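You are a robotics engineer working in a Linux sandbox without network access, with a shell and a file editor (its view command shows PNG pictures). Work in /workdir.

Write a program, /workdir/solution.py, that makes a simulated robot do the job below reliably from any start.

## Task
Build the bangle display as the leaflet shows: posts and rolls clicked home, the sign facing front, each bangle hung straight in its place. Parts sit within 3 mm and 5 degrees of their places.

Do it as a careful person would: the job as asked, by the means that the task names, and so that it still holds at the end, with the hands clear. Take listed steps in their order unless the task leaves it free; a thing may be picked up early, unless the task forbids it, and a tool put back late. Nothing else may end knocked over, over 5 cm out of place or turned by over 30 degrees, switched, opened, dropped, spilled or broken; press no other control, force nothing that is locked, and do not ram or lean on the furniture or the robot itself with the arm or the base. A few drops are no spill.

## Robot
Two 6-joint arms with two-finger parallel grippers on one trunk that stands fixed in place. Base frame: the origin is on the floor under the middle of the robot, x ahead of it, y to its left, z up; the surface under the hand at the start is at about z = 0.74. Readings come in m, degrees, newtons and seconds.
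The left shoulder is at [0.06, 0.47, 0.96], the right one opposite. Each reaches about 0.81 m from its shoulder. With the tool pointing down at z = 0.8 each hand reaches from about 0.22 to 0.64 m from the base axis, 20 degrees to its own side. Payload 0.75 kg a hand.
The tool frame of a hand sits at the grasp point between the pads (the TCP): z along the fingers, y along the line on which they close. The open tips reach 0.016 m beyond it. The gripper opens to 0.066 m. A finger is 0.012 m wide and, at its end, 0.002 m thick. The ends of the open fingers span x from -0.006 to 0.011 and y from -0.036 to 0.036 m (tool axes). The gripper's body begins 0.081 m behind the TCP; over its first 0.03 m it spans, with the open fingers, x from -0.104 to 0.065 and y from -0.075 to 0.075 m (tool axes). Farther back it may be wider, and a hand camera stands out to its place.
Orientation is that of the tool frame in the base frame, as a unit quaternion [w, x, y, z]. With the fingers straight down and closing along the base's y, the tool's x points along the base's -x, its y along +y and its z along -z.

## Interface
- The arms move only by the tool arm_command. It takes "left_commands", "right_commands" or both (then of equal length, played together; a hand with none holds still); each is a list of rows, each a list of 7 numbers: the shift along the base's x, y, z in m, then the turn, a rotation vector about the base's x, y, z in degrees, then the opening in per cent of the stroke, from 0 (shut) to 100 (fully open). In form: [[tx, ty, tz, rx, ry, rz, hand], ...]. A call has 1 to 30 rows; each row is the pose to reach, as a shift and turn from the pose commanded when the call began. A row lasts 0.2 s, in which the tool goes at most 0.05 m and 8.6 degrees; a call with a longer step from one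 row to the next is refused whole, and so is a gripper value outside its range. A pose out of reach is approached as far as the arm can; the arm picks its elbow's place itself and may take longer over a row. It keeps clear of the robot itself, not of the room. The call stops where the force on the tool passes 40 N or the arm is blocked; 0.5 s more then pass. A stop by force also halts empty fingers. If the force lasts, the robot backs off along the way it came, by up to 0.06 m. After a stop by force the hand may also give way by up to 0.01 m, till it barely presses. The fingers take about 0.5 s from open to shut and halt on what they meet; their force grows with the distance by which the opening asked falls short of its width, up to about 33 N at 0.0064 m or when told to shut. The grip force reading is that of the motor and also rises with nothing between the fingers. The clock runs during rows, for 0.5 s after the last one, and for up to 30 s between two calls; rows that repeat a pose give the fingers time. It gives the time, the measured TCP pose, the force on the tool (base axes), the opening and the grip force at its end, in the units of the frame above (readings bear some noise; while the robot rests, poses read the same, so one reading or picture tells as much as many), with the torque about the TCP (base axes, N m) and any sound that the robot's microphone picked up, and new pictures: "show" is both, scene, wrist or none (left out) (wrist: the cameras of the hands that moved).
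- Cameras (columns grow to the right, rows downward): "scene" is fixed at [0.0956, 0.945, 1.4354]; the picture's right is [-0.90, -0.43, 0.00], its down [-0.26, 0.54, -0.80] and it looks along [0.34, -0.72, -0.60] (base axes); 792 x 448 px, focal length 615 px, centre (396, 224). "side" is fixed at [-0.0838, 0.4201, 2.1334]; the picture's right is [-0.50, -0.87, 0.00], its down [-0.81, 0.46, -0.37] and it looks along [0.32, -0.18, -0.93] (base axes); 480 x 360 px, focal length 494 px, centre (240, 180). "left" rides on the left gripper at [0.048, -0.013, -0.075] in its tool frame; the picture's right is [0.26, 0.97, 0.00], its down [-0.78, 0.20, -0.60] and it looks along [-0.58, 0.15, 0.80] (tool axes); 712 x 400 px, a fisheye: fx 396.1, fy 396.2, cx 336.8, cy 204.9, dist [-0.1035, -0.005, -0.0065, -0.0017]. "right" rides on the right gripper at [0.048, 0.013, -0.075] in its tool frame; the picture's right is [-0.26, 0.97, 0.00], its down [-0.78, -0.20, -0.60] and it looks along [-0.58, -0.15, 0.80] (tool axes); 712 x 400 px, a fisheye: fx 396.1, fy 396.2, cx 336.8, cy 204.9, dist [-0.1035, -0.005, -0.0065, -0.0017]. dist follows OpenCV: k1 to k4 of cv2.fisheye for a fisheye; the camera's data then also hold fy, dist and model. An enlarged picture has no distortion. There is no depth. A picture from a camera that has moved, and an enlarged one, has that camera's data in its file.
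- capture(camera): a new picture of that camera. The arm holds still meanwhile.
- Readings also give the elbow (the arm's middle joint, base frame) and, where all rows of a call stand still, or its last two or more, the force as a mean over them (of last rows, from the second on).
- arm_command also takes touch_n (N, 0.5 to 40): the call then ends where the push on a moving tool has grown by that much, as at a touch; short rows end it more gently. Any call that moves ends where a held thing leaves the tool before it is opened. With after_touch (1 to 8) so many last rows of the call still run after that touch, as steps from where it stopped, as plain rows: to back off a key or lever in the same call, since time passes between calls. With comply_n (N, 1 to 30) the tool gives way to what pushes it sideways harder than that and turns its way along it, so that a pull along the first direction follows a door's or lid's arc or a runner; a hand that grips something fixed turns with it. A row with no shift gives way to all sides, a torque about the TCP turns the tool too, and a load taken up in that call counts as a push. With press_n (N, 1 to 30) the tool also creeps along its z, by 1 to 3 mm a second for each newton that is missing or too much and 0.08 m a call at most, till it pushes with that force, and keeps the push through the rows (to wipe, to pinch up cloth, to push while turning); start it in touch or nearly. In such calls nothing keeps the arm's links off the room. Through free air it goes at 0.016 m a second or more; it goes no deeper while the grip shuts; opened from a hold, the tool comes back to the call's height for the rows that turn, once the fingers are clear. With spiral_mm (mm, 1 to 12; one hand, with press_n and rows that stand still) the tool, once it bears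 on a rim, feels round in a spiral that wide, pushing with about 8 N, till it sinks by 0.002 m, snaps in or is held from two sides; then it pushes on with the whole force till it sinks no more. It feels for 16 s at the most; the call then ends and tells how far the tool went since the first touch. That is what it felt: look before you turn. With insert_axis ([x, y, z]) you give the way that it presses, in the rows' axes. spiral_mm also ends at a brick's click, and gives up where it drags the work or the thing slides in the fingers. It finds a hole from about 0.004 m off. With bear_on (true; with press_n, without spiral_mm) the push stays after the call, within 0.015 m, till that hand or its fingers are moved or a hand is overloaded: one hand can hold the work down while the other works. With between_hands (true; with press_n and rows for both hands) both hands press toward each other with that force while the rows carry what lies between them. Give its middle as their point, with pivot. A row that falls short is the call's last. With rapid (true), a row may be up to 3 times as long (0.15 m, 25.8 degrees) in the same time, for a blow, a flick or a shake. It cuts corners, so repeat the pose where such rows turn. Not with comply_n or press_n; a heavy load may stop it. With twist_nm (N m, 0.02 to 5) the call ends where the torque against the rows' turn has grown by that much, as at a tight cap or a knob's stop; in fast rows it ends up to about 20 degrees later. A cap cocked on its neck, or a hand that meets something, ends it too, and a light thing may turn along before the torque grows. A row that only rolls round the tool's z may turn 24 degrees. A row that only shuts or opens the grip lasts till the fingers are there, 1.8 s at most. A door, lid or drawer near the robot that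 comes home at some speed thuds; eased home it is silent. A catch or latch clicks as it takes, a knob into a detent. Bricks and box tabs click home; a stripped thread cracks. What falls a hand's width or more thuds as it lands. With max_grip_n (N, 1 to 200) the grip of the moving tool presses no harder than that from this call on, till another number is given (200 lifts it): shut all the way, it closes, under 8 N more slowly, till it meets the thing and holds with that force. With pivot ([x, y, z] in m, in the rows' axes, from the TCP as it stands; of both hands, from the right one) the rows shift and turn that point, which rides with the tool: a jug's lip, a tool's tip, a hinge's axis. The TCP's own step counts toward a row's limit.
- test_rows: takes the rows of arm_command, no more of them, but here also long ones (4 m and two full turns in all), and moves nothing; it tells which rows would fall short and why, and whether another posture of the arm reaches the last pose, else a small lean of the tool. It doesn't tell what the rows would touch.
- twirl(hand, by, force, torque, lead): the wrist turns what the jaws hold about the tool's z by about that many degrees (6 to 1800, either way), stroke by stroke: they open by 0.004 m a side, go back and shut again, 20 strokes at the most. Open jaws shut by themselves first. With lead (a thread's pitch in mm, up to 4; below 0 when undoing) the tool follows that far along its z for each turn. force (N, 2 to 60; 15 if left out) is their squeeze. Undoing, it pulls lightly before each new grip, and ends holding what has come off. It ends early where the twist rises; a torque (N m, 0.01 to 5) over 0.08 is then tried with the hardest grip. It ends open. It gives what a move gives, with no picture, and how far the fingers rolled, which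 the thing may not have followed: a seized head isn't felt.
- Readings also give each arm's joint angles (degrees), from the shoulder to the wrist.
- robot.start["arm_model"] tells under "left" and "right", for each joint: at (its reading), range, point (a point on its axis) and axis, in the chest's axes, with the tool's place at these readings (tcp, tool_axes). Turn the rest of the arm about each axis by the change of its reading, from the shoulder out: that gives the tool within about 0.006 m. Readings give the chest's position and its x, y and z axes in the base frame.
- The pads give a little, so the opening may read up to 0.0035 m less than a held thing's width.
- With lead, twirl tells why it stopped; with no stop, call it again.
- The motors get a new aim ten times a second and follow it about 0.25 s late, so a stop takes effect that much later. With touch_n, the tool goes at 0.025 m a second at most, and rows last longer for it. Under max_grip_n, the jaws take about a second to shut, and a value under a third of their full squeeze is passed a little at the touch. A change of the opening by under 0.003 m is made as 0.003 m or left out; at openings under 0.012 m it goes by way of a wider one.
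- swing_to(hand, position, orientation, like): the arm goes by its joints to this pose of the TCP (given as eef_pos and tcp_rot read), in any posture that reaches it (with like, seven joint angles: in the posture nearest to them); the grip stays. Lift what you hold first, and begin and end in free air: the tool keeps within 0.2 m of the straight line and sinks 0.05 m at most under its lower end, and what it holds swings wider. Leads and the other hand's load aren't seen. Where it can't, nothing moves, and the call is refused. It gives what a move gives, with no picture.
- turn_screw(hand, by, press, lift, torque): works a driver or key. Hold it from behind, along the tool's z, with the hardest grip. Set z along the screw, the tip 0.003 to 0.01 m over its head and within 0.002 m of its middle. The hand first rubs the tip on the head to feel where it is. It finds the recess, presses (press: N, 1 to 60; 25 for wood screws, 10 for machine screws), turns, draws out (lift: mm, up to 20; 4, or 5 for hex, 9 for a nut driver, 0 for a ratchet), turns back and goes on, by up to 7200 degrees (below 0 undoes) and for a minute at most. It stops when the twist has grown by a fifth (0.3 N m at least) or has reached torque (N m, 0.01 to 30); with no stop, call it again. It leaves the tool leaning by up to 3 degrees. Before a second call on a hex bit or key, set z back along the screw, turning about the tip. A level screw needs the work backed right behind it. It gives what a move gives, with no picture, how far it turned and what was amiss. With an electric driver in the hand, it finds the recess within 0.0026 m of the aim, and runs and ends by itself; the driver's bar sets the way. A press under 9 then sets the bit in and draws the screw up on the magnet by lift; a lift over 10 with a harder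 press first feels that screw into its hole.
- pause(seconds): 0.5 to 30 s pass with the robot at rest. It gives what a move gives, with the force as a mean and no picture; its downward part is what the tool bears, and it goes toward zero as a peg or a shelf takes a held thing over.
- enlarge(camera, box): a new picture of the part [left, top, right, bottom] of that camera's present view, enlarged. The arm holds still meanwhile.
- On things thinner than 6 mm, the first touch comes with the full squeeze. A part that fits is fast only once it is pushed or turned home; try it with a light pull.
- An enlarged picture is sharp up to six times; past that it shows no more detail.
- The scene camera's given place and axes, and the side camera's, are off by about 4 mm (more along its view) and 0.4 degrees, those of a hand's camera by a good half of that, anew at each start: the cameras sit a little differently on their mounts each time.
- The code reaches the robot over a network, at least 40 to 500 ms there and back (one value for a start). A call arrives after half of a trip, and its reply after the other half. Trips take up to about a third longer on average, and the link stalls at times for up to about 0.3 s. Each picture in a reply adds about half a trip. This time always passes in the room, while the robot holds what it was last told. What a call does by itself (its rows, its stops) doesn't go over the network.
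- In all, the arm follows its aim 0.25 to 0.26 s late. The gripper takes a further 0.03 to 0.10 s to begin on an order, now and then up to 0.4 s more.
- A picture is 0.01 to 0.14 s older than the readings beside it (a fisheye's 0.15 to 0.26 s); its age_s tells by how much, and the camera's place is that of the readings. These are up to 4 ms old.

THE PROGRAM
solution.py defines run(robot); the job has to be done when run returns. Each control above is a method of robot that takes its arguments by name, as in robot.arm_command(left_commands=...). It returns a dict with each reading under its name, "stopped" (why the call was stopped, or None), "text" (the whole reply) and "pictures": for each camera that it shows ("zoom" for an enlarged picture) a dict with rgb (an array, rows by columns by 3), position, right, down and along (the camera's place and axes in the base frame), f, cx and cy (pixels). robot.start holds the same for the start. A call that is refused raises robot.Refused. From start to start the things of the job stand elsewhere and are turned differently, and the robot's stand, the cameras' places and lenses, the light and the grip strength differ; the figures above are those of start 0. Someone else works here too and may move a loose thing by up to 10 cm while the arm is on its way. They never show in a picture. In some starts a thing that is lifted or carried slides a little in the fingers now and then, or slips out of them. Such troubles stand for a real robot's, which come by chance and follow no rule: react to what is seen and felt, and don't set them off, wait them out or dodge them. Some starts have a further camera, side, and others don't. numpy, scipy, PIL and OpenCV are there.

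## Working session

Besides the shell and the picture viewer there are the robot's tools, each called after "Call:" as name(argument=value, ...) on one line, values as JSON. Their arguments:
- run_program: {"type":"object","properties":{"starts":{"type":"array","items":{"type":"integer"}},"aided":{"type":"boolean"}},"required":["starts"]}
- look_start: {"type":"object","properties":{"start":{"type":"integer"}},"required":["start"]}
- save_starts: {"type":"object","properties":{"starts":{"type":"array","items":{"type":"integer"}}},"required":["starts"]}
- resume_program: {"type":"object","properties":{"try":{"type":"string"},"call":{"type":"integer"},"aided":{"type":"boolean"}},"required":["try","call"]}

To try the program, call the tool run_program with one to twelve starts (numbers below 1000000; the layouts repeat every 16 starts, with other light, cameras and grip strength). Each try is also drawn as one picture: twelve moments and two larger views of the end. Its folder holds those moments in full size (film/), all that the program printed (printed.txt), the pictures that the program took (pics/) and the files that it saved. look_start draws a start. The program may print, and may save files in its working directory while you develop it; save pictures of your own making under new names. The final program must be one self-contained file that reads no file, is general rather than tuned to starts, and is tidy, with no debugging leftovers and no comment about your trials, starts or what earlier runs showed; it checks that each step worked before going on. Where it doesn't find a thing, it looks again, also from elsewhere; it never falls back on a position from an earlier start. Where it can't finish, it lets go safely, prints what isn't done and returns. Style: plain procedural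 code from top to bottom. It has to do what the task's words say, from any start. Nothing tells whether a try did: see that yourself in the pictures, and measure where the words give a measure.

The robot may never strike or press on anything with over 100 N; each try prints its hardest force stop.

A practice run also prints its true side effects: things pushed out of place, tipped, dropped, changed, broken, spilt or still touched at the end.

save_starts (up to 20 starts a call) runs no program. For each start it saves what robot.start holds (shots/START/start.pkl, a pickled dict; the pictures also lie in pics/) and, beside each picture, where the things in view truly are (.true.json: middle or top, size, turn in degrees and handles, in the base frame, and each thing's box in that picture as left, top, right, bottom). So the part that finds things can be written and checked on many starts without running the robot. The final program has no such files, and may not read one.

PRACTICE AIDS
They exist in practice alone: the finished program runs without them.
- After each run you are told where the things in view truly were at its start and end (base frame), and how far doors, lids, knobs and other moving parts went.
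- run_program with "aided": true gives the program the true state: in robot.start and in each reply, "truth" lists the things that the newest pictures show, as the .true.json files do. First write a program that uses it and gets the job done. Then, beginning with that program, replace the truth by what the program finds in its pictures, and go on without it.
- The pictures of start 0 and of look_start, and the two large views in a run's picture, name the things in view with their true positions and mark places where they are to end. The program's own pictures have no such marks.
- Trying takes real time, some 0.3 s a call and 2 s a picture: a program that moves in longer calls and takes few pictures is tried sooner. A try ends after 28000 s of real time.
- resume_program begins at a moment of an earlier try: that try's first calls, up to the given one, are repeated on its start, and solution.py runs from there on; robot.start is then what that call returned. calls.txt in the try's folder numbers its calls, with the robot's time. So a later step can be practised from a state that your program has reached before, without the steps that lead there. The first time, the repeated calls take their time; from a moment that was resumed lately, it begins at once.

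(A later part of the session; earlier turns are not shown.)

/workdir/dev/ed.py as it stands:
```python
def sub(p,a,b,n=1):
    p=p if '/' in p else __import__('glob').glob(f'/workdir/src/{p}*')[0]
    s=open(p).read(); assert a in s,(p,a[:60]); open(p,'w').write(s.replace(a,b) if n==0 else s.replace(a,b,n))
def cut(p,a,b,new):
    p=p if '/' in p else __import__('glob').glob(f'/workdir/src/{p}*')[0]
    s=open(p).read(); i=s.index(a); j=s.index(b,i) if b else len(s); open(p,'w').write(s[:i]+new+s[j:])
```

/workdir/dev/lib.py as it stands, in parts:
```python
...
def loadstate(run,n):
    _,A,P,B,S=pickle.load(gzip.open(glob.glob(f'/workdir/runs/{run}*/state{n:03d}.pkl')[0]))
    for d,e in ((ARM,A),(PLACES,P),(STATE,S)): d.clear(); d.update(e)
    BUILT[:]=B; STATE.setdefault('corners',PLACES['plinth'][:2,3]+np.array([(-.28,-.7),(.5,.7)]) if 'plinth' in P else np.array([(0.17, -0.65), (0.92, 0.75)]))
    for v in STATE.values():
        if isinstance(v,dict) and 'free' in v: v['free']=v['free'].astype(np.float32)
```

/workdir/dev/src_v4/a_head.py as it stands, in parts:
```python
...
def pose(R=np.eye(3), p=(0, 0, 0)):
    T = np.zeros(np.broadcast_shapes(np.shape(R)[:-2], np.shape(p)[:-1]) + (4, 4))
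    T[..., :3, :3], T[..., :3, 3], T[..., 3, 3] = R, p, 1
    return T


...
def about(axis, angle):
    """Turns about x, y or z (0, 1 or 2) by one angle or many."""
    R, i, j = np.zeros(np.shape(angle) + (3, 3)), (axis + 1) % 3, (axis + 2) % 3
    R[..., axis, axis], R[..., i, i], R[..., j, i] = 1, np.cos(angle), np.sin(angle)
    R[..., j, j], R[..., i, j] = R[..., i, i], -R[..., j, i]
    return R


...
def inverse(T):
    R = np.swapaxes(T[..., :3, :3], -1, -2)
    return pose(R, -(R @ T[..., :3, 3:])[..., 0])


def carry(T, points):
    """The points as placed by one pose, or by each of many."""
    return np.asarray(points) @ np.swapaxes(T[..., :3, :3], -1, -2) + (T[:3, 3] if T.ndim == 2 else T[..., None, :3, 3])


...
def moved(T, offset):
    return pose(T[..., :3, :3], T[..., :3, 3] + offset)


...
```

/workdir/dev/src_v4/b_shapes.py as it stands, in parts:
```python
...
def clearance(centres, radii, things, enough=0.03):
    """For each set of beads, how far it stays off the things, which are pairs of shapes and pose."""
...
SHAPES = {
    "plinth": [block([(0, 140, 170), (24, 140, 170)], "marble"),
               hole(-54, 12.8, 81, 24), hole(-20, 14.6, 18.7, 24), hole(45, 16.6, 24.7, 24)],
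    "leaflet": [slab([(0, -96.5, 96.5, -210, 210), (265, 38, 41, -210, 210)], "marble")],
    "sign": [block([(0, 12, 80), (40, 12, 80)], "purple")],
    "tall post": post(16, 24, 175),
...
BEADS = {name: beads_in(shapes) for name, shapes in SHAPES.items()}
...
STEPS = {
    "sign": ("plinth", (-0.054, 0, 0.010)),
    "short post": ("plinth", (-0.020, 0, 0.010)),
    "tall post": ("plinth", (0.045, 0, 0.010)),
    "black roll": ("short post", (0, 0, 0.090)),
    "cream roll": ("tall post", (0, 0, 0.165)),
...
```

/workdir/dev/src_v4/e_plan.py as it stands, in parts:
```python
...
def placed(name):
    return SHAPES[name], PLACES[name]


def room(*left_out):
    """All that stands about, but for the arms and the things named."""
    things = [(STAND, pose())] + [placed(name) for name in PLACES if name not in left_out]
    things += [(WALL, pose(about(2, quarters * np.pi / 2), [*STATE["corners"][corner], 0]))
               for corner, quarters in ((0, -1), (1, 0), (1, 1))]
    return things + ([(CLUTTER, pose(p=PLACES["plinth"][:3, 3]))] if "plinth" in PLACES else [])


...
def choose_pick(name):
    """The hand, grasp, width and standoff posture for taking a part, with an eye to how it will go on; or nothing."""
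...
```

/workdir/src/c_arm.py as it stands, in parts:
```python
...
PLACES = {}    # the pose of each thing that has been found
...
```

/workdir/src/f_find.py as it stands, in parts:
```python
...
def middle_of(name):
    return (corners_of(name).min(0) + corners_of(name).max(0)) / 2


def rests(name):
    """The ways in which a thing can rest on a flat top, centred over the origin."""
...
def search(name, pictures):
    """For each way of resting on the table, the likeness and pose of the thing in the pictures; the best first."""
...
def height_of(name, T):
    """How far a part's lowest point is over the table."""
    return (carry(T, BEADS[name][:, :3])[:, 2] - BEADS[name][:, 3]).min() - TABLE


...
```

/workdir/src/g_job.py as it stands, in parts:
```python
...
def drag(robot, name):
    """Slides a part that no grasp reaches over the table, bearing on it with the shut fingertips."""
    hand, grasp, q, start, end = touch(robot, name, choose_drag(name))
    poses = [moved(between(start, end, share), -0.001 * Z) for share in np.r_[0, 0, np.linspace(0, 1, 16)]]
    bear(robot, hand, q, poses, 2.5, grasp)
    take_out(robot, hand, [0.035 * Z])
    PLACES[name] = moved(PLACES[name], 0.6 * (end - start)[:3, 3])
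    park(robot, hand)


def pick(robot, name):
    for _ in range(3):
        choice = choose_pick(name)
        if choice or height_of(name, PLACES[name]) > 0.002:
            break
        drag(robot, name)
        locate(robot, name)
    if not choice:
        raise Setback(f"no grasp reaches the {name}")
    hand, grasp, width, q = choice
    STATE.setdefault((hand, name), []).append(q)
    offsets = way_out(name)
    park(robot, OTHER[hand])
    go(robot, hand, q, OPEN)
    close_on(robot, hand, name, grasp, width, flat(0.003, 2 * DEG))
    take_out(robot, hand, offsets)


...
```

```bash
cd /workdir && awk '/^202/{p=1} /build_in short/{p=0} p' runs/023_start197/log.txt | grep -vE "anchor|swing|table|refine sign [23]" | cut -c1-170 | head -50; cat src/e_plan.py
```

```text
202   located sign [419.  49. 770.] err [3. 1. 0.] z [1.   0.05 0.03] o202_052
202  pick sign t=553
202   SETBACK no grasp reaches the sign
202 free_hands t=553
204 survey t=570
221  found sign [419.  49. 770.] [3. 1. 0.]
221 build_in sign t=605
221  locate sign t=605
225   located sign [419.  50. 771.] err [3. 2. 1.] z [ 1.    0.05 -0.  ] o225_057
225  pick sign t=617
225   choice right z [-0.04  0.67 -0.74] y [-1.   -0.05  0.  ] at [-13. -31.  20.] [ 41.  43.  83.  55.  40. -96.]
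228   refine sign 1 0.99 [-0.58 -1.61  2.81]mm [-0.7   0.36  0.03]deg o228_058
232   ease 3 [-0.59  0.12  0.52]mm [ 0.02 -0.24 -0.01]deg trim [ 0.09 -0.03  0.06  0.14 -0.02 -0.22]
233   grip right 0 -> 38.9 31.4
234  put sign t=642
234   pass_on sign t=642
238    refine sign 1 0.92 [1.94 1.89 2.01]mm [ 0.16 -1.5  -0.15]deg o238_059
241    ease 2 [ 0.07  0.48 -0.29]mm [-0.04 -0.23  0.23]deg trim [0. 0. 0. 0. 0. 0.]
242    grip left 0 -> 10.9 30.7
242    let_go right t=665
243     grip right 55 -> 54.9 0.0
249   ease 1 [-0.2  -0.97 -1.29]mm [-0.2   0.14 -0.08]deg trim [0. 0. 0. 0. 0. 0.]
254   observed sign [-4.23 -4.2  23.02]mm [-6.1   6.77  0.73]deg truth ([0.399, 0.047, 0.791], -90.0, 10)
255   ease 1 [ 0.14 -0.55 -0.47]mm [-0.01 -0.11 -0.2 ]deg trim [0. 0. 0. 0. 0. 0.]
257   bear 2.5 42 part-seat [-0.13 -0.27  2.9 ]mm [-0.03  0.1  -0.  ]deg F[-5.1  5.9  8.2] w10.9
258   bear 0 5 part-seat [-0.12 -0.09  1.9 ]mm [ 0.05  0.18 -0.01]deg F[-5.1  8.2  6.8] w10.9
258   let_go left t=720
259    grip left 27 -> 26.9 0.1
267  observed sign [-0.44 -0.49  0.66]mm [-0.14  0.05 -0.4 ]deg truth ([0.401, 0.05, 0.77], -90.0, 0)
# ---------------------------------------------------------------- ways through the room

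TRAVEL = np.array([0.6, 0.6, 0.45, 0.2, 0.25, 0.15])    # metres moved for each radian of each joint
PARK = {hand: np.array([-12 * side, -22, 108, 0, 75, 0]) * DEG for hand, side in SIDE.items()}


def hand_things(T, opening):
    return [(BODY, T)] + [(FINGERS[side], T @ shift(0, side * opening / 2, 0)) for side in (-1, 1)]


def arm_things(hand, q=None):
    arm = ARM[hand]
    points, lines, _ = chain(hand, arm["q"] if q is None else q)
    links = [(LINK, pose(axes(lines[1], points[k + 1] - points[k]), points[k])) for k in (1, 2)]
    return hand_things(tool(hand, q), arm["width"]) + links


def placed(name):
    return SHAPES[name], PLACES[name]


def room(*left_out):
    """All that stands about, but for the arms and the things named."""
    things = [(STAND, pose())] + [placed(name) for name in PLACES if name not in left_out]
    things += [(WALL, pose(about(2, quarters * np.pi / 2), [*STATE["corners"][corner], 0]))
               for corner, quarters in ((0, -1), (1, 0), (1, 1))]
    return things + ([(CLUTTER, pose(p=PLACES["plinth"][:3, 3]))] if "plinth" in PLACES else [])


def inland(points):
    """How far each point lies inside the table's edges."""
    low, high = STATE["corners"]
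    return np.minimum(points[..., :2] - low, high - points[..., :2]).min(-1)


def spots_on_table(count, lowest, highest):
    low, high = STATE["corners"]
    return RANDOM.uniform((*low, TABLE + lowest), (*high, TABLE + highest), (count, 3))


def hand_beads(T, opening):
    """Middles and radii of the beads that fill a hand at each pose, opened that wide."""
    beads = np.r_[FINGER_BEADS, BODY_BEADS]
    sides = np.r_[np.sign(FINGER_BEADS[:, 1]), np.zeros(len(BODY_BEADS))]
    return carry(T, beads[:, :3] + np.reshape(opening, (-1, 1, 1)) / 2 * sides[:, None] * Y), beads[:, 3]


def arm_clearance(hand, q, opening, things, load=None):
    """How far the arm, with a load (name, grasp), stays off the things and off the table at each posture."""
    T = tool(hand, q)
    centres, radii = hand_beads(T, opening)
    if load:
        beads = BEADS[load[0]]
        centres = np.concatenate([centres, carry(T @ inverse(load[1]), beads[:, :3])], 1)
        radii = np.r_[radii, beads[:, 3]]
    points = chain(hand, q)[0]
    fore = points[:, 2:3] + np.linspace(0, 0.85, 6)[:, None] * (points[:, 3:4] - points[:, 2:3])
    return (np.minimum(clearance(centres, radii, things), clearance(fore, np.full(6, 0.045), things)),
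            (centres[..., 2] - radii).min(1) - TABLE)


def strain(q):
    """How unfit each posture is for fine work: near a joint's end, stretched out or with a straight wrist."""
    room_left = np.minimum(q - LOW, HIGH - q) / DEG
    cost = ((np.interp(room_left, (0, 6, 14), (8, 1, 0))).sum(-1) + np.interp(q[..., 2] / DEG, (28, 42, 58), (12, 1, 0))
            + np.interp(abs(q[..., 4]) / DEG, (8, 28), (4, 0)) + np.interp(abs(q[..., 3]) / DEG, (60, 170), (0, 1.5))
            + 0.3 * abs(q[..., 5]) / np.pi)
    return np.nan_to_num(cost, nan=np.inf)


def lane_postures(hand, lanes):
    """For each lane of tool poses: the strain of its better posture, and the postures along it."""
    cost, q = np.full(len(lanes), np.inf), np.zeros(lanes.shape[:2] + (6,))
    near = np.flatnonzero(np.isfinite(postures(hand, lanes[:, 0])[..., 0]).any(1))
    both = postures(hand, lanes[near])
    costs = np.where(np.ptp(both, axis=1).max(-1) < 45 * DEG, strain(both).max(1), np.inf)
    cost[near], q[near] = costs.min(1), both[np.arange(len(near)), :, costs.argmin(1)]
    return cost, q


def travel(a, b):
    return np.linalg.norm((b - a) * TRAVEL, axis=-1)


def between_postures(a, b, step):
    return np.linspace(a, b, int(travel(a, b) / step) + 2)


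def thread_way(ends, free):
    """Postures that lead from one end to the other by free moves, found by growing a random tree from each end."""
    trees = [[[end]] for end in ends]
    for count in range(1500):
        grown, other = trees[count % 2], trees[1 - count % 2]
        wish = ends[0] + RANDOM.uniform(-0.1, 1.1) * (ends[1] - ends[0]) + RANDOM.normal((0, -0.35, 0, 0, 0, 0), 0.45)
        branch = min(grown, key=lambda path: travel(path[-1], wish))
        wish = wish.clip(LOW, HIGH)
        tip = branch[-1] + (wish - branch[-1]) * min(1, RANDOM.uniform(0.03, 0.25) / travel(branch[-1], wish))
        if not free(branch[-1], tip):
            continue
        grown.append(branch + [tip])
        facing = min(other, key=lambda path: travel(path[-1], tip))
        if free(tip, facing[-1]):
            path = (grown[-1] + facing[::-1])[::1 - 2 * (count % 2)]
            short = path[:1]
            while len(path) > 1:
                k = next((k for k in range(len(path) - 1, 1, -1) if free(path[0], path[k])), 1)
                path = path[k:]
                short.append(path[0])
            return short
    raise Setback("an arm finds no free way")


def kept_low(hand, corners, free):
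    """The way bent so that a load stays low and over the table."""
    def cost(a, b):
        points = tool(hand, np.linspace(*np.broadcast_arrays(a, b), 5))[..., :3, 3]
        return travel(a, b) * (1 + 15 * (points[..., 2] - 0.86).clip(0) + 20 * (0.09 - inland(points)).clip(0)).mean(0)

    path = [q for a, b in zip(corners, corners[1:]) for q in between_postures(a, b, 0.2)[:-1]] + corners[-1:]
    for k in list(range(1, len(path) - 1)) * 14:
        before, after = path[k - 1], path[k + 1]
        tries = path[k] + RANDOM.normal(size=(100, 6)) * RANDOM.uniform(0.01, 0.12, (100, 1)) / TRAVEL ** 0.7
        tries = tries[(tries > LOW).all(1) & (tries < HIGH).all(1) & (tries[:, 2] > CRANK + 20 * DEG)]
        gains = cost(before, path[k]) + cost(path[k], after) - cost(before, tries) - cost(tries, after)
        best = [tries[i] for i in np.argsort(-gains)[:4] if gains[i] > 0.01]
        path[k] = next((q for q in best if free(before, q) and free(q, after)), path[k])
    return path


def way_to(hand, goal):
    """Postures, joined by straight moves of the joints, that lead to the goal without touching anything."""
    arm = ARM[hand]
    things = room(arm["held"]) + arm_things(OTHER[hand])
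    load = (arm["held"], arm["grasp"]) if arm["held"] else None

    def margins(q):
        return np.stack(arm_clearance(hand, q, arm["width"], things, load), -1)

    ends = np.array([arm["q"], goal])
    tight = margins(ends)

    def free(a, b):
        q = between_postures(a, b, 0.012)
        needed = (tight - 0.002 + [0.12, 0.2] * travel(q[:, None], ends)[..., None]).min(1)
        return (margins(q) >= needed.clip(max=(0.022, 0.044))).all()

    corners = list(ends) if free(*ends) else thread_way(ends, free)
    return kept_low(hand, corners, free) if load else corners


def go(robot, hand, goal, opening=None):
    """Takes the arm to a posture through free air; the fingers change only once it is there."""
    arm = ARM[hand]
    arm["trim"] = np.zeros(6)
    for _ in range(3):
        corners = way_to(hand, goal)
        path = corners[:1]
        for a, b in zip(corners, corners[1:]):
            steps = between_postures(a, b, 0.02 if arm["held"] else 0.03)
            path += [(steps[0] + steps[1]) / 2, *steps[1:-1], (steps[-2] + steps[-1]) / 2, b]
        play(robot, hand, led(hand, path))
        if arm["adrift"] or abs(arm["q"] - goal).max() > 6 * DEG:
            swing(robot, hand, goal)
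        if abs(arm["q"] - goal).max() < 10 * DEG:
            if opening is not None and abs(opening - arm["opening"]) > 0.003:
                grip(robot, hand, opening)
            return
    raise Setback(f"the {hand} arm does not get there")


def park(robot, hand):
    if abs(ARM[hand]["q"] - PARK[hand]).max() > 8 * DEG or ARM[hand]["opening"] < OPEN:
        go(robot, hand, PARK[hand], OPEN)


# ---------------------------------------------------------------- grasps

STANDOFF, LIFT, PASSING = 0.045, 0.04, 5.0


def kind_of(name):
    return name.split()[-1]


def bites(name):
    """Where fingers may close on a part (mm): middle, closing line, way in, width, how far the tips go past, cost."""
    around = about(1, np.arange(24) * 15 * DEG)
    if kind_of(name) == "bangle":
        return [((-34, 0, 0), R @ X, R @ Y, 9.6, past, cost + (0.8 if 0.1 < abs(R[0, 0]) < 0.99 else 0))
                for R in about(2, np.array([-60, -30, -15, 0, 15, 30, 60, 90]) * DEG)
                for past, cost in ((4, 0.3), (8, 0))]
    if kind_of(name) == "roll":
        return [((0, y, 25), R @ X, R @ Z, 26, past, cost + y / 14)
                for R in around for y in (0, 12, 26, 42, 58) for past, cost in ((8, 0), (4, 1.5))]
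    if kind_of(name) == "post":
        a, b, length = SHAPES[name][0]["half"] * 2 / MM
        return [((0, 0, z), across, way, width, depth / 2 - 1 + more, cost + abs(z - 0.6 * length) / 40 - more / 20)
                for across, way, width, depth, cost in ((Y, X, b, a, 0.3), (X, Y, a, b, 0.5))
                for z in np.linspace(22, length - 12, 7) for more in (0, 6)]
    return ([((0, y, 30), X, -Z, 12, 7, abs(y) / 20) for y in (-20, 0, 20)] + [((0, 0, 10), X, Z, 12, 7, 2)]
            + [((0, 28 * s, 28), X, -s * Y, 12, 7, 2) for s in (-1, 1)]
            + [((0, y, 20), Z, s * X, 40, 5, 2) for s in (-1, 1) for y in (-24, 0, 24)])


def grasps_of(name):
    """Tool poses in the part's frame, with the width that each closes on and its cost."""
    found = []
    for middle, across, way, width, past, cost in bites(name):
        for lean in np.array([-56, -42, -28, -14, 0, 14, 28, 42, 56]) * DEG:
            pad = np.array([4, 0, 15.5 - (past - 6 * abs(np.sin(lean))) / np.cos(lean)])
            for R in (axes(s * across, turn(across * lean) @ way) for s in (1, -1)):
                found.append((pose(R, (middle - R @ pad) * MM), width * MM, cost + 1.6 * lean ** 2))
    grasps, widths, costs = map(np.array, zip(*found))
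    fine = clearance(*hand_beads(grasps, widths + 0.008), [(SHAPES[name], pose())]) > 0.0022
    return grasps[fine], widths[fine], costs[fine]


def likenesses(name):
    """The turns that leave a part as it was."""
    halves = pose(about(2, np.array([0] if name == "sign" else [0, np.pi])))
    if kind_of(name) != "bangle":
        return halves
    return (halves[:, None] @ pose(about(1, np.arange(24) * 15 * DEG))).reshape(-1, 4, 4)


def seat(name):
    """A part's place: on what carries it, and square to the plinth."""
    carrier, place = STEPS[name]
    drop = (0.025 - HANG) * Z * (kind_of(name) == "bangle")
    return pose(PLACES["plinth"][:3, :3], carry(PLACES[carrier], place + drop) - drop)


def leaning(side, x, y, z, back, over):
    """The sign against its seat: its lowest corner shifted by so many mm, the rest leant back and over it."""
    corner = np.array([0.006, 0.04 * side, 0])
    return twisted(pose(), np.r_[np.array([x, y * side, z]) * MM, -side * over * DEG, back * DEG, 0], corner)


def lead_in(name):
    """Poses against a part's seat, through which it is brought there."""
    if kind_of(name) == "bangle":
        return [shift(0, y * np.sign(STEPS[name][1][1]), 0.011) for y in (0.058, 0.028, 0)] + [pose()]
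    if name == "sign":
        return [shift(0, 0, 0.05)] + [leaning(side, -2.5, -4, z, 6, 7) for side in (-1, 1) for z in (28, 12)] + [pose()]
    return [shift(0, 0, z) for z in (0.05, 0.033, 0.017, 0)]


def way_out(name):
    """Offsets along which a part is taken from where it is: off the roll that it is threaded on, else straight up."""
    for rail in ("black roll", "cream roll"):
        if kind_of(name) == "bangle" and rail in BUILT:
            x, y, z = carry(inverse(PLACES[rail]), PLACES[name][:3, 3]) - 0.025 * Z
            if np.hypot(x, z) < RING - ROLL and abs(y) < 0.09:
                way = [(-x, np.sign(y) * far, -0.004 - z) for far in np.linspace(0, 0.108 - abs(y), 3)]
                return list(way @ PLACES[rail][:3, :3].T)
    return [LIFT * Z]


def backed(T, by):
    return T @ shift(0, 0, -by)


def rate(hand, name, T, grasps, widths, placing):
    """The cost of taking a part at T, or of placing it there, with each grasp; its best likeness and postures."""
    turns = likenesses(name)
    at = (T @ turns[:, None] @ grasps).reshape(-1, 4, 4)
    widths = np.tile(widths, len(turns))
    if placing:
        lane = [(T @ step @ inverse(T) @ at, widths) for step in lead_in(name)]
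        lane += [(backed(at, by), widths + 0.014) for by in (0, 0.02, STANDOFF)]
    else:
        lane = [(backed(at, STANDOFF), 0 * widths + OPEN)] + [(moved(at, offset), widths) for offset in way_out(name)]
        lane += [(backed(at, by), np.minimum(widths + 0.022, OPEN)) for by in (0.02, 0)]
    cost, q = lane_postures(hand, np.stack([poses for poses, _ in lane], 1))
    tightest, things = np.full(len(at), 0.03), room(name)
    for k in range(len(lane))[::-1]:
        live = np.flatnonzero(np.isfinite(cost))
        gap, height = arm_clearance(hand, q[live, k], lane[k][1][live], things)
        tightest[live] = np.minimum(tightest[live], gap)
        cost[live[(gap < 0.002) | (height < -0.0005)]] = np.inf
    cost = (cost + 4 * ramp(-tightest, -0.010, -0.002)).reshape(len(turns), -1)
    best = cost.argmin(0)
    return cost.min(0), turns[best], q.reshape(len(turns), len(grasps), -1, 6)[best, np.arange(len(grasps))]


def second_grasps(name, first, width, grasps, widths, costs, count):
    """The cheapest grasps (cost, tool pose, width) that the other hand can add to the first one."""
    turns = likenesses(name)[::2 if kind_of(name) == "bangle" else 1]
    order = np.argsort(costs)[:count]
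    order = order[np.isfinite(costs[order])]
    seconds = (turns[:, None] @ grasps[order]).reshape(-1, 4, 4)
    widths, costs = np.tile(widths[order], len(turns)), np.tile(costs[order], len(turns))
    gaps = np.full(len(seconds), 0.03)
    for ours, theirs, opening in ((0, 0, widths + 0.022), (0, STANDOFF, OPEN + 0 * widths), (0.025, 0, widths)):
        live = np.flatnonzero((gaps > 0.005) & (seconds[:, :3, 2] @ first[:3, 2] < 0.35))
        gaps[np.setdiff1d(np.arange(len(gaps)), live)] = 0
        gaps[live] = np.minimum(gaps[live], clearance(*hand_beads(backed(seconds[live], theirs), opening[live]),
                                                      hand_things(backed(first, ours), width + 0.016)))
    costs = np.where(gaps > 0.005, costs + 3 * ramp(-gaps, -0.016, -0.005), np.inf)
    return [(costs[k], seconds[k], widths[k]) for k in np.argsort(costs) if np.isfinite(costs[k])]


def meeting(name, giver, first, second):
    """Cost and postures (giver's, taker's at its standoff) to pass a part, over the table before the plinth."""
    taker = OTHER[giver]
    x = np.clip(PLACES["plinth"][0, 3] - 0.14, 0.33, 0.44)
    turns, spots = random_turns(2500), RANDOM.uniform((x - 0.03, -0.1, 0.84), (x + 0.03, 0.1, 1.05), (2500, 3))
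    parts = pose(turns, spots - turns @ first[:3, 3])
    cost, ours = lane_postures(giver, np.stack([parts @ first, parts @ backed(first, STANDOFF)], 1))
    more, theirs = lane_postures(taker, np.stack([parts @ backed(second, STANDOFF), parts @ second], 1))
    looking_up = ramp(turns[:, 2] @ second[:3, :3] @ (-0.33, 0, 0.94), -0.5, 0.2)
    cost += more + 8 * (spots[:, 2] - 0.9) + 1.5 * looking_up
    for k in np.argsort(cost)[:60]:
        if np.isfinite(cost[k]):
            links = arm_things(giver, ours[k, 0])[-2:]
            gaps = (arm_clearance(giver, ours[k], OPEN, room(name), (name, first))
                    + arm_clearance(taker, theirs[k], OPEN, room(name) + links))
            if np.min(gaps) > 0.022:
                return cost[k], ours[k, 0], theirs[k, 0]
    return np.inf, None, None


def placing_costs(name):
    grasps, widths, costs = grasps_of(name)
    return grasps, widths, costs, {hand: costs + rate(hand, name, seat(name), grasps, widths, True)[0] for hand in SIDE}


def choose_pick(name):
    """The hand, grasp, width and standoff posture for taking a part, with an eye to how it will go on; or nothing."""
    grasps, widths, costs, onward = placing_costs(name)
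    choices = []
    for hand in SIDE:
        taking, turns, q = rate(hand, name, PLACES[name], grasps, widths, False)
        for tried in STATE.get((hand, name), []):
            taking += 2.5 * ramp(-abs(np.nan_to_num(q[:, 0]) - tried).max(1), -40 * DEG, -15 * DEG)
        total = taking + np.minimum(onward[hand], costs + 4 * PASSING)
        for k in np.argsort(taking + 0.4 * costs)[:60]:
            least = taking[k] + 0.4 * costs[k] + PASSING
            if least + onward[OTHER[hand]].min() < total.min():
                seconds = second_grasps(name, grasps[k], widths[k], grasps, widths, onward[OTHER[hand]], 60)
                total[k] = min([total[k]] + [least + cost for cost, _, _ in seconds[:1]])
        k = total.argmin()
        choices.append((total[k], hand, turns[k] @ grasps[k], widths[k], q[k, 0]))
    cost, *choice = min(choices, key=score)
    return choice if np.isfinite(cost) else None


def choose_pass(name, giver):
    """The other hand's grasp and width, and both postures, for passing a part on; nothing where that does not help."""
    grasps, widths, _, onward = placing_costs(name)
    first, width, choices = ARM[giver]["grasp"], ARM[giver]["width"], []
    for cost, second, second_width in second_grasps(name, first, width, grasps, widths, onward[OTHER[giver]], 400)[:40]:
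        if choices and cost > min(choices, key=score)[0] - 0.5:
            break
        more, ours, theirs = meeting(name, giver, first, second)
        choices.append((cost + more, second, second_width, ours, theirs))
    cost, *choice = min(choices, key=score, default=(np.inf,))
    return choice if cost < 4 * PASSING else None


def choose_rest(name, hand):
    """The part's pose and the posture above it for laying it down where it is well taken anew."""
    arm, count = ARM[hand], 4000
    flat_turns = np.concatenate([rest @ likenesses(name) for rest, _ in rests(name)])[:, :3, :3]
    turns = np.r_[about(2, RANDOM.uniform(0, 2 * np.pi, count)) @ RANDOM.choice(flat_turns, count), random_turns(count)]
    parts = pose(turns, RANDOM.uniform((0.3, -0.36, 0), (0.6, 0.36, 0), (2 * count, 3)) - turns @ middle_of(name))
    beads, (fingers, radii) = carry(parts, BEADS[name][:, :3]), hand_beads(parts @ arm["grasp"], arm["width"] + 0.016)
    lowest = (beads[..., 2] - BEADS[name][:, 3]).min(1)
    rise = TABLE + 0.002 - np.minimum(lowest, (fingers[..., 2] - radii).min(1))
    parts = moved(parts, rise[:, None] * Z)
    T = parts @ arm["grasp"]
    cost, q = lane_postures(hand, np.stack([moved(T, LIFT * Z), T, backed(T, STANDOFF)], 1))
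    cost += 600 * (np.r_[lowest[:count], beads[count:, :, 2].max(1) + 0.01] + rise - TABLE)
    cost[inland(beads).min(1) < np.repeat([0.06, 0.1], count)] = np.inf
    grasps, widths, costs, onward = placing_costs(name)
    choices = []
    for k in np.argsort(cost + RANDOM.uniform(0, 4, len(cost)))[:min(600, np.isfinite(cost).sum())]:
        if arm_clearance(hand, q[k], OPEN, room(name), (name, arm["grasp"]))[0].min() > 0.024:
            anew = [rate(each, name, parts[k], grasps, widths, False)[0] + np.minimum(onward[each], costs + 2 * PASSING)
                    for each in SIDE]
            choices.append((cost[k] + min(np.min(anew), 4 * PASSING), parts[k], q[k, 0]))
            if min(choices, key=score)[0] < 5 + len(choices) / 8:
                break
    if not choices:
        raise Setback(f"no room to lay the {name} down")
    return min(choices, key=score)[1:]


def choose_touch(name, spots, costs, stroke):
    """How the shut fingertips bear on one of the spots and then go along a stroke, rising up on the way.

    Returns the cost, the hand, the tips' pose at both ends, the tool's pose against the tips and the posture above.
    """
    choices, count = [(np.inf,)], 6000
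    for hand in SIDE:
        k, lean = RANDOM.integers(len(spots), size=count), RANDOM.uniform(-68, 68, count) * DEG
        x, y, _ = (spots[k] - SHOULDER[hand]).T
        heading = np.arctan2(y, x) + np.pi * (RANDOM.integers(2, size=count) + RANDOM.uniform(-0.8, 0.8, count) ** 3)
        start = pose(about(2, heading) @ about(1, np.pi + lean), spots[k])
        end = pose(about(2, heading) @ about(1, np.pi + lean * (1 - 3 * np.linalg.norm(stroke))), spots[k] + stroke)
        grasps = pose(p=np.c_[np.where(lean < 0, -0.0076, 0), 0 * lean, 0 * lean - 0.0152])
        beyond = moved(start, 0.004 * (unit(spots[k] - SHOULDER[hand]) - Z))
        lane = [beyond, backed(moved(start, 0.008 * Z), STANDOFF), end, moved(end, 0.035 * Z)]
        cost, q = lane_postures(hand, np.stack([T @ grasps for T in lane], 1))
        cost += costs[k] + 2 * lean ** 2
        for best in np.argsort(cost)[:min(200, np.isfinite(cost).sum())]:
            gap, height = arm_clearance(hand, q[best], np.array([0, OPEN, 0, OPEN]), room(name))
            if gap.min() > 0.006 and height.min() > 0.001:
                choices.append((cost[best], hand, start[best], end[best], grasps[best], q[best, 1]))
                break
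    return min(choices, key=score)


def choose_drag(name):
    """The stroke, and the touch on its top, that slide a part over the table to where it can be taken."""
    grasps, widths, costs = grasps_of(name)
    beads, radii = carry(PLACES[name], BEADS[name][:, :3]), BEADS[name][:, 3]
    tops = beads + radii[:, None] * Z
    tops, choices = tops[tops[:, 2] > tops[:, 2].max() - 0.003], [(np.inf,)]
    for way in about(2, (np.arange(12) + RANDOM.uniform()) * 30 * DEG) @ X:
        T, track = moved(PLACES[name], 0.07 * way), beads + np.linspace(0.02, 0.08, 5)[:, None, None] * way
        if clearance(track, radii, room(name)).min() > 0.002 and inland(track[-1]).min() > 0.02:
            after = min(min(np.min(costs + rate(hand, name, T, grasps, widths, False)[0]), 20)
                        + 100 * abs(np.linalg.norm(T[:3, 3] - SHOULDER[hand]) - 0.55) for hand in SIDE)
            aside = abs((tops - beads.mean(0)) @ np.cross(Z, way))
            choices.append(choose_touch(name, tops - 0.003 * way, after + 40 * aside, 0.07 * way))
    return min(choices, key=score)
```

```bash
cd /workdir && cp runs/023_start197/o063_007* /tmp/a.jpg
```

```text
(no output)
```

View /tmp/a.jpg

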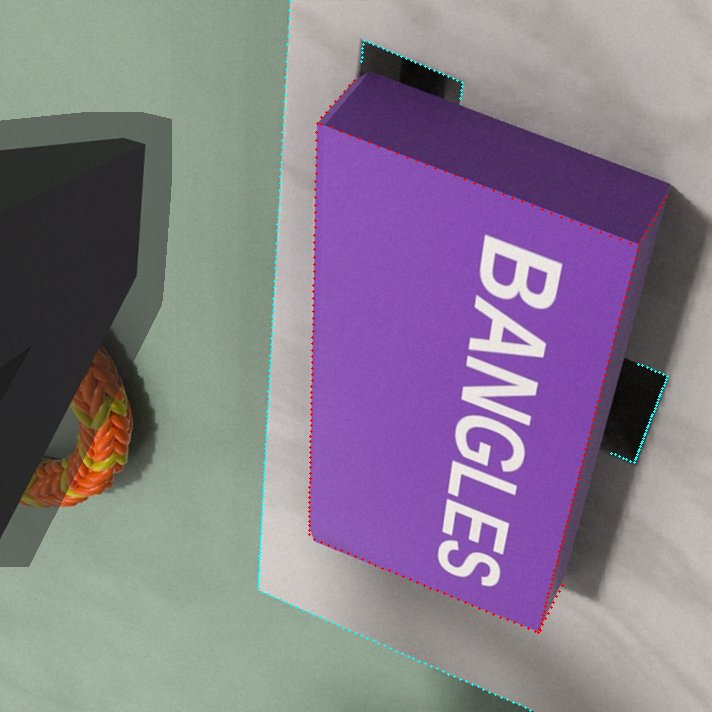

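```bash
cd /workdir && cat > dev/fall.py <<'EOF'
# how often is there a grasp for a part that lies on / leans on the plinth
exec(open('dev/lib.py').read())
import re
run=sys.argv[1]; reps=int(sys.argv[2]); mode=sys.argv[3]
log=open(glob.glob(f'runs/{run}*/log.txt')[0]).read()
rng=np.random.default_rng(1)
for name in STEPS:
    if name in ('orange bangle','green bangle'): continue
    n=int(re.search(r'(\d+) build_in '+name,log).group(1)); loadstate(run,n)
    P=PLACES['plinth']; ok=0; tot=0; bad=[]
    while tot<reps:
        rest,size=list(rests(name))[rng.integers(len(list(rests(name))))]
        B=BEADS[name]
        if mode=='flat':
            T=P@pose(about(2,rng.uniform(0,7)),(rng.uniform(-.062,.062),rng.uniform(-.077,.077),.024))@rest
        else:
            # leaning: tilt so that one end is on the table and it lies over the plinth's edge
            side=rng.integers(4); half=(.07,.085)[side%2]; E=P@pose(about(2,side*np.pi/2))
            U=pose(about(2,rng.uniform(0,7)))@rest; pts=carry(U,B[:,:3]); 
            ext=np.ptp(pts[:,0])+2*B[0,3]
            if ext<.04: continue
            tilt=np.arcsin(min(.9,.024/(ext*rng.uniform(.55,.95))))
            U=pose(about(1,tilt))@U; pts=carry(U,B[:,:3])
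            U=moved(U,-(pts[:,2]-B[:,3]).min()*Z+rng.uniform(-.06,.06)*Y)
            for x in np.arange(.2,0,-.0005):
                T=E@moved(U,x*X)
                if clearance(carry(T,B[:,:3])[None],B[:,3],[placed('plinth')])[0]<0: break
        if clearance(carry(T,B[:,:3])[None],B[:,3],room(name,'plinth'))[0]<0: continue
        PLACES[name]=T; tot+=1
        c=choose_pick(name); ok+=c is not None
        if c is None: bad.append((carry(inverse(P)@T,middle_of(name))*1e3).round().tolist())
    print(name,ok,'/',tot,bad,flush=True)
EOF
(timeout 280 python3 dev/fall.py 023_start189 8 flat > /tmp/f1.txt &  timeout 280 python3 dev/fall.py 023_start189 8 lean > /tmp/f2.txt; wait); cat /tmp/f1.txt /tmp/f2.txt | cut -c1-200
```

```text
sign 8 / 8 []
short post 7 / 8 [[2.0, -59.0, 33.0]]
tall post 7 / 8 [[40.0, -52.0, 36.0]]
black roll 8 / 8 []
cream roll 8 / 8 []
blue bangle 6 / 8 [[16.0, 47.0, 29.0], [-9.0, 5.0, 29.0]]
pink bangle 8 / 8 []
sign 6 / 8 [[-92.0, -5.0, 17.0], [82.0, -29.0, 21.0]]
short post 8 / 8 []
tall post 5 / 8 [[-89.0, 35.0, 17.0], [-16.0, 100.0, 22.0], [85.0, -22.0, 19.0]]
black roll 8 / 8 []
cream roll 7 / 8 [[83.0, -24.0, 22.0]]
blue bangle 8 / 8 []
pink bangle 7 / 8 [[100.0, -19.0, 17.0]]
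```

```bash
cd /workdir && python3 - <<'EOF'
exec(open('dev/ed.py').read())
sub('e','''    tightest, things = np.full(len(at), 0.03), room(name)
''','''    plinth = SHAPES["plinth"], moved(PLACES["plinth"], -0.0025 * Z * (not placing))    # its top counts like the table's
    tightest, things = np.full(len(at), 0.03), room(name, "plinth") + [plinth]
''')
sub('e','''if clearance(track, radii, room(name)).min() > 0.002 and''','''if clearance(track + 0.004 * Z, radii, room(name)).min() > 0.002 and''')
sub('e','''that slide a part over the table to where it can be taken."""''','''that slide a lying part to where it can be taken."""''')
sub('g','''if choice or height_of(name, PLACES[name]) > 0.002:''','''if choice or height_of(name, PLACES[name]) > 0.027:''')
sub('g','''"""Slides a part that no grasp reaches over the table, bearing''','''"""Slides a lying part that no grasp reaches, bearing''')
EOF
sed -i 's/c=choose_pick(name); ok+=c is not None/c=choose_pick(name); ok+=c is not None; dr=c is None and np.isfinite(choose_drag(name)[0])/; s/.round().tolist())/.round().tolist()+[bool(dr)])/' dev/fall.py
awk 'length>120{print FILENAME": "FNR}' src/*.py
(timeout 560 python3 dev/fall.py 023_start199 14 flat > /tmp/f1.txt &  timeout 560 python3 dev/fall.py 023_start199 14 lean > /tmp/f2.txt; wait); cat /tmp/f1.txt /tmp/f2.txt | cut -c1-260
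```

```text
sign 14 / 14 []
short post 14 / 14 []
tall post 10 / 14 [[32.0, 15.0, 36.0, True], [35.0, -32.0, 32.0, True], [42.0, -17.0, 32.0, True], [32.0, -22.0, 36.0, True]]
black roll 14 / 14 []
cream roll 13 / 14 [[34.0, 32.0, 37.0, True]]
blue bangle 14 / 14 []
pink bangle 12 / 14 [[-5.0, 9.0, 29.0, False], [48.0, 8.0, 29.0, False]]
sign 8 / 14 [[-92.0, -5.0, 17.0, False], [82.0, -29.0, 21.0, True], [58.0, -114.0, 32.0, True], [92.0, -46.0, 19.0, True], [94.0, -53.0, 29.0, False], [99.0, 43.0, 28.0, False]]
short post 14 / 14 []
tall post 12 / 14 [[97.0, -13.0, 29.0, True], [116.0, -29.0, 18.0, False]]
black roll 12 / 14 [[122.0, 8.0, 25.0, False], [102.0, 45.0, 23.0, True]]
cream roll 11 / 14 [[102.0, 6.0, 22.0, False], [129.0, -60.0, 24.0, False], [95.0, 9.0, 21.0, True]]
blue bangle 11 / 14 [[89.0, 21.0, 20.0, False], [105.0, 23.0, 16.0, False], [90.0, -24.0, 20.0, False]]
pink bangle 14 / 14 []
```

```bash
cd /workdir && sed -n 205,262p runs/023_start190/log.txt | grep -vE "anchor|swing|table" | cut -c1-165; echo ....; sed -n 318,345p runs/023_start190/log.txt | grep -vE "anchor|swing|table" | cut -c1-165; echo ....;  sed -n 30,66p runs/023_start198/log.txt | grep -vE "anchor|swing|table" | cut -c1-165
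```

```text
322   located blue bangle [466. 169. 745.] err [-3.  2. -0.] z [-0.59  0.81  0.  ] o322_032
322  pick blue bangle t=933
322   choice left z [-0.  0. -1.] y [ 0.63  0.78 -0.  ] at [-34.  11.   5.] [-32.  42.  75.  -1.  61.   7.]
325   refine blue bangle 1 0.77 [-0.2  -0.23 -1.22]mm [ 0.15  0.08 -0.  ]deg o325_033
328   ease 2 [ 0.59 -1.51  1.38]mm [ 0.11 -0.02 -0.03]deg trim [0. 0. 0. 0. 0. 0.]
329   grip left 0 -> 8.4 33.5
330  put blue bangle t=958
330   pass_on blue bangle t=958
335    refine blue bangle 1 0.63 [-0.98 -0.62 -1.3 ]mm [ 0.13 -0.15  0.8 ]deg o335_034
338    ease 2 [1.71 0.74 1.12]mm [-0.01 -0.16  0.17]deg trim [0. 0. 0. 0. 0. 0.]
339    grip right 0 -> 9.8 33.4
339    let_go left t=991
340     grip left 24 -> 24.4 0.0
348   ease 1 [0.44 1.32 0.27]mm [0.2  0.01 0.25]deg trim [0. 0. 0. 0. 0. 0.]
353   refine blue bangle 2 0.71 [ 0.77 -1.33 -1.53]mm [-2.19 -0.01 -4.42]deg o353_035
353   observed blue bangle [  1.59 -56.85   9.64]mm [-1.87 -0.14 -4.08]deg truth ([0.537, -0.105, 0.858], -6.0, 92)
354   ease 1 [0.65 0.65 0.28]mm [ 0.17 -0.25 -0.05]deg trim [0. 0. 0. 0. 0. 0.]
358   refine blue bangle 2 0.74 [-0.18  0.07 -0.02]mm [-0.06  0.   -0.24]deg o358_036
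358   observed blue bangle [  1.17 -56.11  11.56]mm [ 0.23 -0.37 -0.22]deg truth ([0.536, -0.104, 0.86], 1.0, 90)
361   ease 1 [0.41 0.95 1.44]mm [ 0.15 -0.03 -0.08]deg trim [0. 0. 0. 0. 0. 0.]
366   refine blue bangle 2 0.75 [ 0.31 -0.72 -0.56]mm [0.42 0.   0.13]deg o366_037
366   observed blue bangle [0.5  1.51 6.82]mm [ 0.67 -0.08  0.15]deg truth ([0.535, -0.046, 0.856], 1.0, 90)
370   ease 4 [-0.05  0.7   0.86]mm [ 0.04 -0.19  0.13]deg trim [ 0.02 -0.03  0.12 -0.04  0.22 -0.  ]
370   let_go right t=1090
371    grip right 25 -> 25.4 0.2
379  refine blue bangle 2 0.88 [-0.2  -1.34  0.99]mm [-0.08  0.   -5.12]deg o379_038
379  observed blue bangle [-0.21 -1.29  0.99]mm [-0.08  0.   -5.12]deg truth ([0.535, -0.049, 0.85], -5.0, 90)
379  SETBACK the blue bangle sits badly
379 free_hands t=1119
382 survey t=1135
400  found blue bangle [533. -47. 850.] [-2.  2. -0.]
400 build_in blue bangle t=1177
400  locate blue bangle t=1177
404   refine blue bangle 2 0.48 [ 2.78  4.21 -1.42]mm [-2.4  -0.56 -1.45]deg o404_039
404   refine blue bangle 2 0.49 [ 2.08  0.06 -4.11]mm [ 0.78 -6.54 -2.9 ]deg o404_040
404   refine blue bangle 2 0.86 [-1.35 -1.68  1.42]mm [ 2.32 -0.18  3.87]deg o404_041
404   refine blue bangle 2 0.88 [ 0.1   0.14 -0.06]mm [-0.16  0.01  0.12]deg o404_042
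404   located blue bangle [533. -47. 850.] err [-2.  2. -0.] z [0. 0. 1.] o404_043
404  pick blue bangle t=1191
404   choice right z [ 0.91  0.42 -0.02] y [-0.41  0.9  -0.13] at [-41.  -4.  -5.] [ 56.  46. 109.  37. -68. -21.]
408   refine blue bangle 1 0.65 [ 1.27 -0.04  0.16]mm [ 0.51 -0.04 -0.59]deg o408_044
412   ease 3 [-0.09 -0.57 -0.2 ]mm [-0.2   0.09  0.3 ]deg trim [-0.2  -0.18  0.38 -0.31  0.08  0.49]
413   grip right 0 -> 9.8 33.0
416  put blue bangle t=1228
418   ease 1 [0.29 0.73 0.93]mm [ 0.19 -0.45  0.01]deg trim [0. 0. 0. 0. 0. 0.]
424   refine blue bangle 2 0.64 [-0.94 -2.33 -1.18]mm [-1.12 -0.   -2.42]deg o424_045
424   observed blue bangle [ -0.12 -57.12  10.31]mm [-0.76 -0.32 -2.07]deg truth ([0.535, -0.104, 0.86], -4.0, 91)
427   ease 1 [1.08 0.51 0.49]mm [ 0.17 -0.29 -0.15]deg trim [0. 0. 0. 0. 0. 0.]
433   refine blue bangle 2 0.78 [-0.11  0.17  0.71]mm [-0.04 -0.    0.05]deg o433_046
433   observed blue bangle [0.59 3.35 6.9 ]mm [ 0.14 -0.2   0.22]deg truth ([0.536, -0.044, 0.856], 0.0, 90)
438   ease 5 [-0.41  1.22  0.37]mm [ 0.18 -0.01  0.15]deg trim [ 0.   -0.06  0.24 -0.26  0.03  0.3 ]
441   ease 3 [-0.56  0.55  0.3 ]mm [ 0.03 -0.05  0.06]deg trim [-0.06 -0.15  0.21 -0.24  0.13  0.24]
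441   let_go right t=1297
442    grip right 26 -> 25.6 0.1
452  refine blue bangle 2 0.75 [-0.33  0.06  0.87]mm [ 0.01  0.   -0.94]deg o452_047
452  observed blue bangle [-0.32  0.06  0.87]mm [ 0.01  0.   -0.94]deg truth ([0.535, -0.048, 0.849], 0.0, 90)
452 build_in orange bangle t=1330
....
567   grip right 0 -> 9.6 32.8
568  put pink bangle t=1690
568   pass_on pink bangle t=1690
573    refine pink bangle 1 0.81 [-0.61 -3.15 -1.84]mm [ 0.31 -0.7  -1.2 ]deg o573_062
577    ease 3 [ 0.38 -0.27  0.32]mm [-0.28 -0.08 -0.19]deg trim [-0.08  0.08 -0.32  0.01  0.26  0.17]
578    grip left 0 -> 9.6 32.9
578    let_go right t=1722
579     grip right 26 -> 25.6 0.0
587   ease 1 [1.26 0.99 0.41]mm [ 0.16 -0.16  0.39]deg trim [0. 0. 0. 0. 0. 0.]
591   refine pink bangle 2 0.89 [ -8.43 -13.32  -1.11]mm [  0.84  -0.11 -26.19]deg o591_063
591   observed pink bangle [-6.59 45.04 10.69]mm [  0.75  -0.38 -25.8 ]deg truth ([0.593, 0.092, 0.935], -25.0, 90)
591   SETBACK the pink bangle sits askew in the fingers
591 free_hands t=1774
594 build_in pink bangle t=1787
594  put pink bangle t=1787
597   ease 1 [-0.26 -0.72  1.45]mm [ 0.05 -0.14  0.13]deg trim [0. 0. 0. 0. 0. 0.]
602   refine pink bangle 2 0.91 [-0.82 -1.01  1.37]mm [-0.06 -0.    0.6 ]deg o602_064
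602   observed pink bangle [-0.1  56.71 14.53]mm [-0.08 -0.31  0.82]deg truth ([0.6, 0.103, 0.938], 2.0, 90)
605   ease 1 [ 0.36 -1.21  1.22]mm [-0.23 -0.05  0.06]deg trim [0. 0. 0. 0. 0. 0.]
608   refine pink bangle 2 0.92 [ 0.42 -0.1   0.15]mm [ 0.   -0.   -0.16]deg o608_065
608   observed pink bangle [ 1.94 -1.24  7.75]mm [-0.24 -0.14  0.04]deg truth ([0.601, 0.046, 0.931], 1.0, 91)
611   ease 3 [-0.16 -0.07  0.97]mm [ 0.09 -0.24 -0.11]deg trim [ 0.01  0.    0.32 -0.04  0.07 -0.08]
611   let_go left t=1837
612    grip left 24 -> 23.6 0.1
622  refine pink bangle 2 0.97 [-0.14  0.27  0.63]mm [-0.13 -0.   -0.27]deg o622_066
622  observed pink bangle [-0.13  0.31  0.63]mm [-0.13 -0.   -0.28]deg truth ([0.599, 0.047, 0.925], 0.0, 90)
622 check_all t=1875
627  refine sign 2 0.90 [ 0.09 -0.06 -0.37]mm [ 0.15 -0.56 -0.04]deg o627_067
....
 33  put sign t=91
 35   ease 1 [-0.77 -0.51 -0.73]mm [ 0.02 -0.25 -0.13]deg trim [0. 0. 0. 0. 0. 0.]
 40   refine sign 2 0.83 [ 0.78 -3.36  0.3 ]mm [-0.31 -0.83 -0.25]deg o040_003
 40   observed sign [-2.97 -2.85 28.97]mm [ 6.39  5.24 -0.37]deg truth ([0.4, -0.005, 0.797], -91.0, 9)
 42   ease 2 [1.34 0.24 0.48]mm [-0.14 -0.12  0.15]deg trim [-0.01  0.21 -0.68 -0.18  0.41  0.22]
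 46   refine sign 2 0.73 [ 0.29 -0.33 -0.37]mm [ 0.17 -0.14 -0.06]deg o046_004
 46   observed sign [-0.74  1.56 30.35]mm [ 6.78  6.   -0.03]deg truth ([0.402, -0.001, 0.799], -90.0, 10)
 53   ease 7 [0.31 0.24 1.47]mm [ 0.12  0.03 -0.12]deg trim [-0.05  0.1  -0.13 -0.02  0.22  0.05]
 55   bear 2.5 42 part-seat [0.77 1.98 6.43]mm [ 0.55 -0.04  0.12]deg F[ -6.4 -10.4  10.9] w10.6
 55   SETBACK the sign does not go in
 55 free_hands t=175
 58 build_in sign t=186
 58  put sign t=186
 60   ease 1 [-1.    0.48 -0.74]mm [ 0.01 -0.1   0.12]deg trim [0. 0. 0. 0. 0. 0.]
 66   refine sign 2 0.76 [-1.23 -1.11 -3.65]mm [-1.81  0.99  0.16]deg o066_005
 66   observed sign [-4.45  0.34 24.66]mm [4.81 7.32 0.  ]deg truth ([0.399, -0.002, 0.793], -90.0, 8)
 69   ease 3 [-0.49 -0.11  0.68]mm [-0.23 -0.02  0.06]deg trim [-0.05 -0.03 -0.16  0.04  0.19  0.04]
 73   refine sign 2 0.76 [-0.18 -0.36 -0.5 ]mm [-0.02  0.24  0.1 ]deg o073_006
 73   observed sign [-3.03  1.72 31.  ]mm [6.49 6.5  0.  ]deg truth ([0.4, 0.0, 0.8], -90.0, 9)
 75   ease 2 [-0.46  0.1   0.04]mm [-0.19 -0.    0.  ]deg trim [-0.09  0.04 -0.23  0.    0.14 -0.11]
 77   bear 2.5 42 part-seat [-0.13 -0.4   1.08]mm [-0.08  0.39  0.2 ]deg F[-7.  -9.   4.9] w10.6
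 78   bear 0 5 part-seat [ 0.04 -0.31  1.12]mm [-0.25  0.56  0.24]deg F[ -8.1 -11.2   4. ] w10.6
 78   let_go right t=262
 79    grip right 27 -> 27.0 0.0
 89  refine sign 2 0.84 [0.07 0.13 0.13]mm [-0.07  0.07  0.02]deg o089_007
 89  observed sign [0.04 0.23 0.13]mm [-0.07  0.07  0.02]deg truth ([0.401, 0.0, 0.77], -90.0, 0)
 89 build_in short post t=304
 89  locate short post t=304
 94   located short post [451. 185. 747.] err [-3.  1.  0.] z [0.49 0.87 0.  ] o094_008
 94  pick short post t=321
 94   choice left z [-0.23 -0.41 -0.88] y [ 0.87 -0.49  0.  ] at [-12.   0.  61.] [-22.  41.  85. -31.  62. 117.]
 97   refine short post 1 0.42 [ 1.   -0.04  1.01]mm [ 0.01  0.25 -0.05]deg o097_009
 97   SETBACK the short post is not where it was
 97 free_hands t=333
 98 survey t=341
115  found short post [451. 185. 747.] [-3.  1.  0.]
```

```bash
cd /workdir && sed -n 66,74p runs/023_start198/log.txt | cut -c1-150; sed -n 164,180p runs/023_start190/log.txt | grep -vE "anchor|swing|table"| cut -c1-150; python3 -c "
import cv2,glob,numpy as np
fs=[glob.glob(p)[0] for p in ['runs/023_start198/o097_009*','runs/023_start190/o267_*']]
cv2.imwrite('/tmp/a.png',np.hstack([cv2.imread(f) for f in fs]))
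"; for r in runs/02[013]*; do grep -A3 " pick " $r/log.txt | grep "refine .* 1 " ; done | awk '{n=($4=="1")?$3:$3" "$4; s=($4=="1")?$5:$6; if(s<0.62) print n,s}' | sort | uniq -c
```

```text
115  found short post [451. 185. 747.] [-3.  1.  0.]
115 build_in short post t=384
115  locate short post t=384
117   located short post [452. 185. 747.] err [-2.  1.  0.] z [ 0.49  0.87 -0.  ] o117_010
117  pick short post t=392
117   choice left z [-0.23 -0.41 -0.88] y [-0.87  0.49 -0.  ] at [-9.  0. 59.] [-22.  41.  85. -31.  61. -63.]
121   refine short post 1 0.91 [-0.2   0.79  0.2 ]mm [0.15 0.14 0.06]deg o121_011
124   ease 2 [0.51 0.11 0.11]mm [0.09 0.04 0.35]deg trim [0. 0. 0. 0. 0. 0.]
125   grip left 0 -> 16.7 32.8
257   refine cream roll 1 0.96 [ 0.12 -0.49  0.04]mm [ 0.49 -0.61  0.14]deg o257_026
260   ease 2 [0.72 0.88 0.94]mm [-0.06 -0.22  0.39]deg trim [0. 0. 0. 0. 0. 0.]
261   grip right 0 -> 24.6 33.0
262  put cream roll t=754
262   pass_on cream roll t=754
267    refine cream roll 1 0.45 [0.55 1.21 1.77]mm [-1.32  0.57 -1.61]deg o267_027
267    SETBACK the cream roll is not where it was
267 free_hands t=776
269 build_in cream roll t=786
269  put cream roll t=786
269   pass_on cream roll t=786
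273    refine cream roll 1 0.79 [0.66 0.85 1.21]mm [-1.34  0.87 -0.58]deg o273_028
277    ease 3 [0.75 0.81 0.77]mm [ 0.14 -0.22  0.02]deg trim [-0.09 -0.17  0.23  0.24 -0.12 -0.02]
278    grip left 0 -> 24.6 33.0
278    let_go right t=811
279     grip right 41 -> 40.6 0.1
288   ease 2 [-0.21 -0.11 -0.29]mm [0.38 0.04 0.04]deg trim [ 0.02 -0.13 -0.23 -0.1   0.36  0.14]
      1 black roll 0.00
      1 blue bangle 0.59
      1 short post 0.42
```

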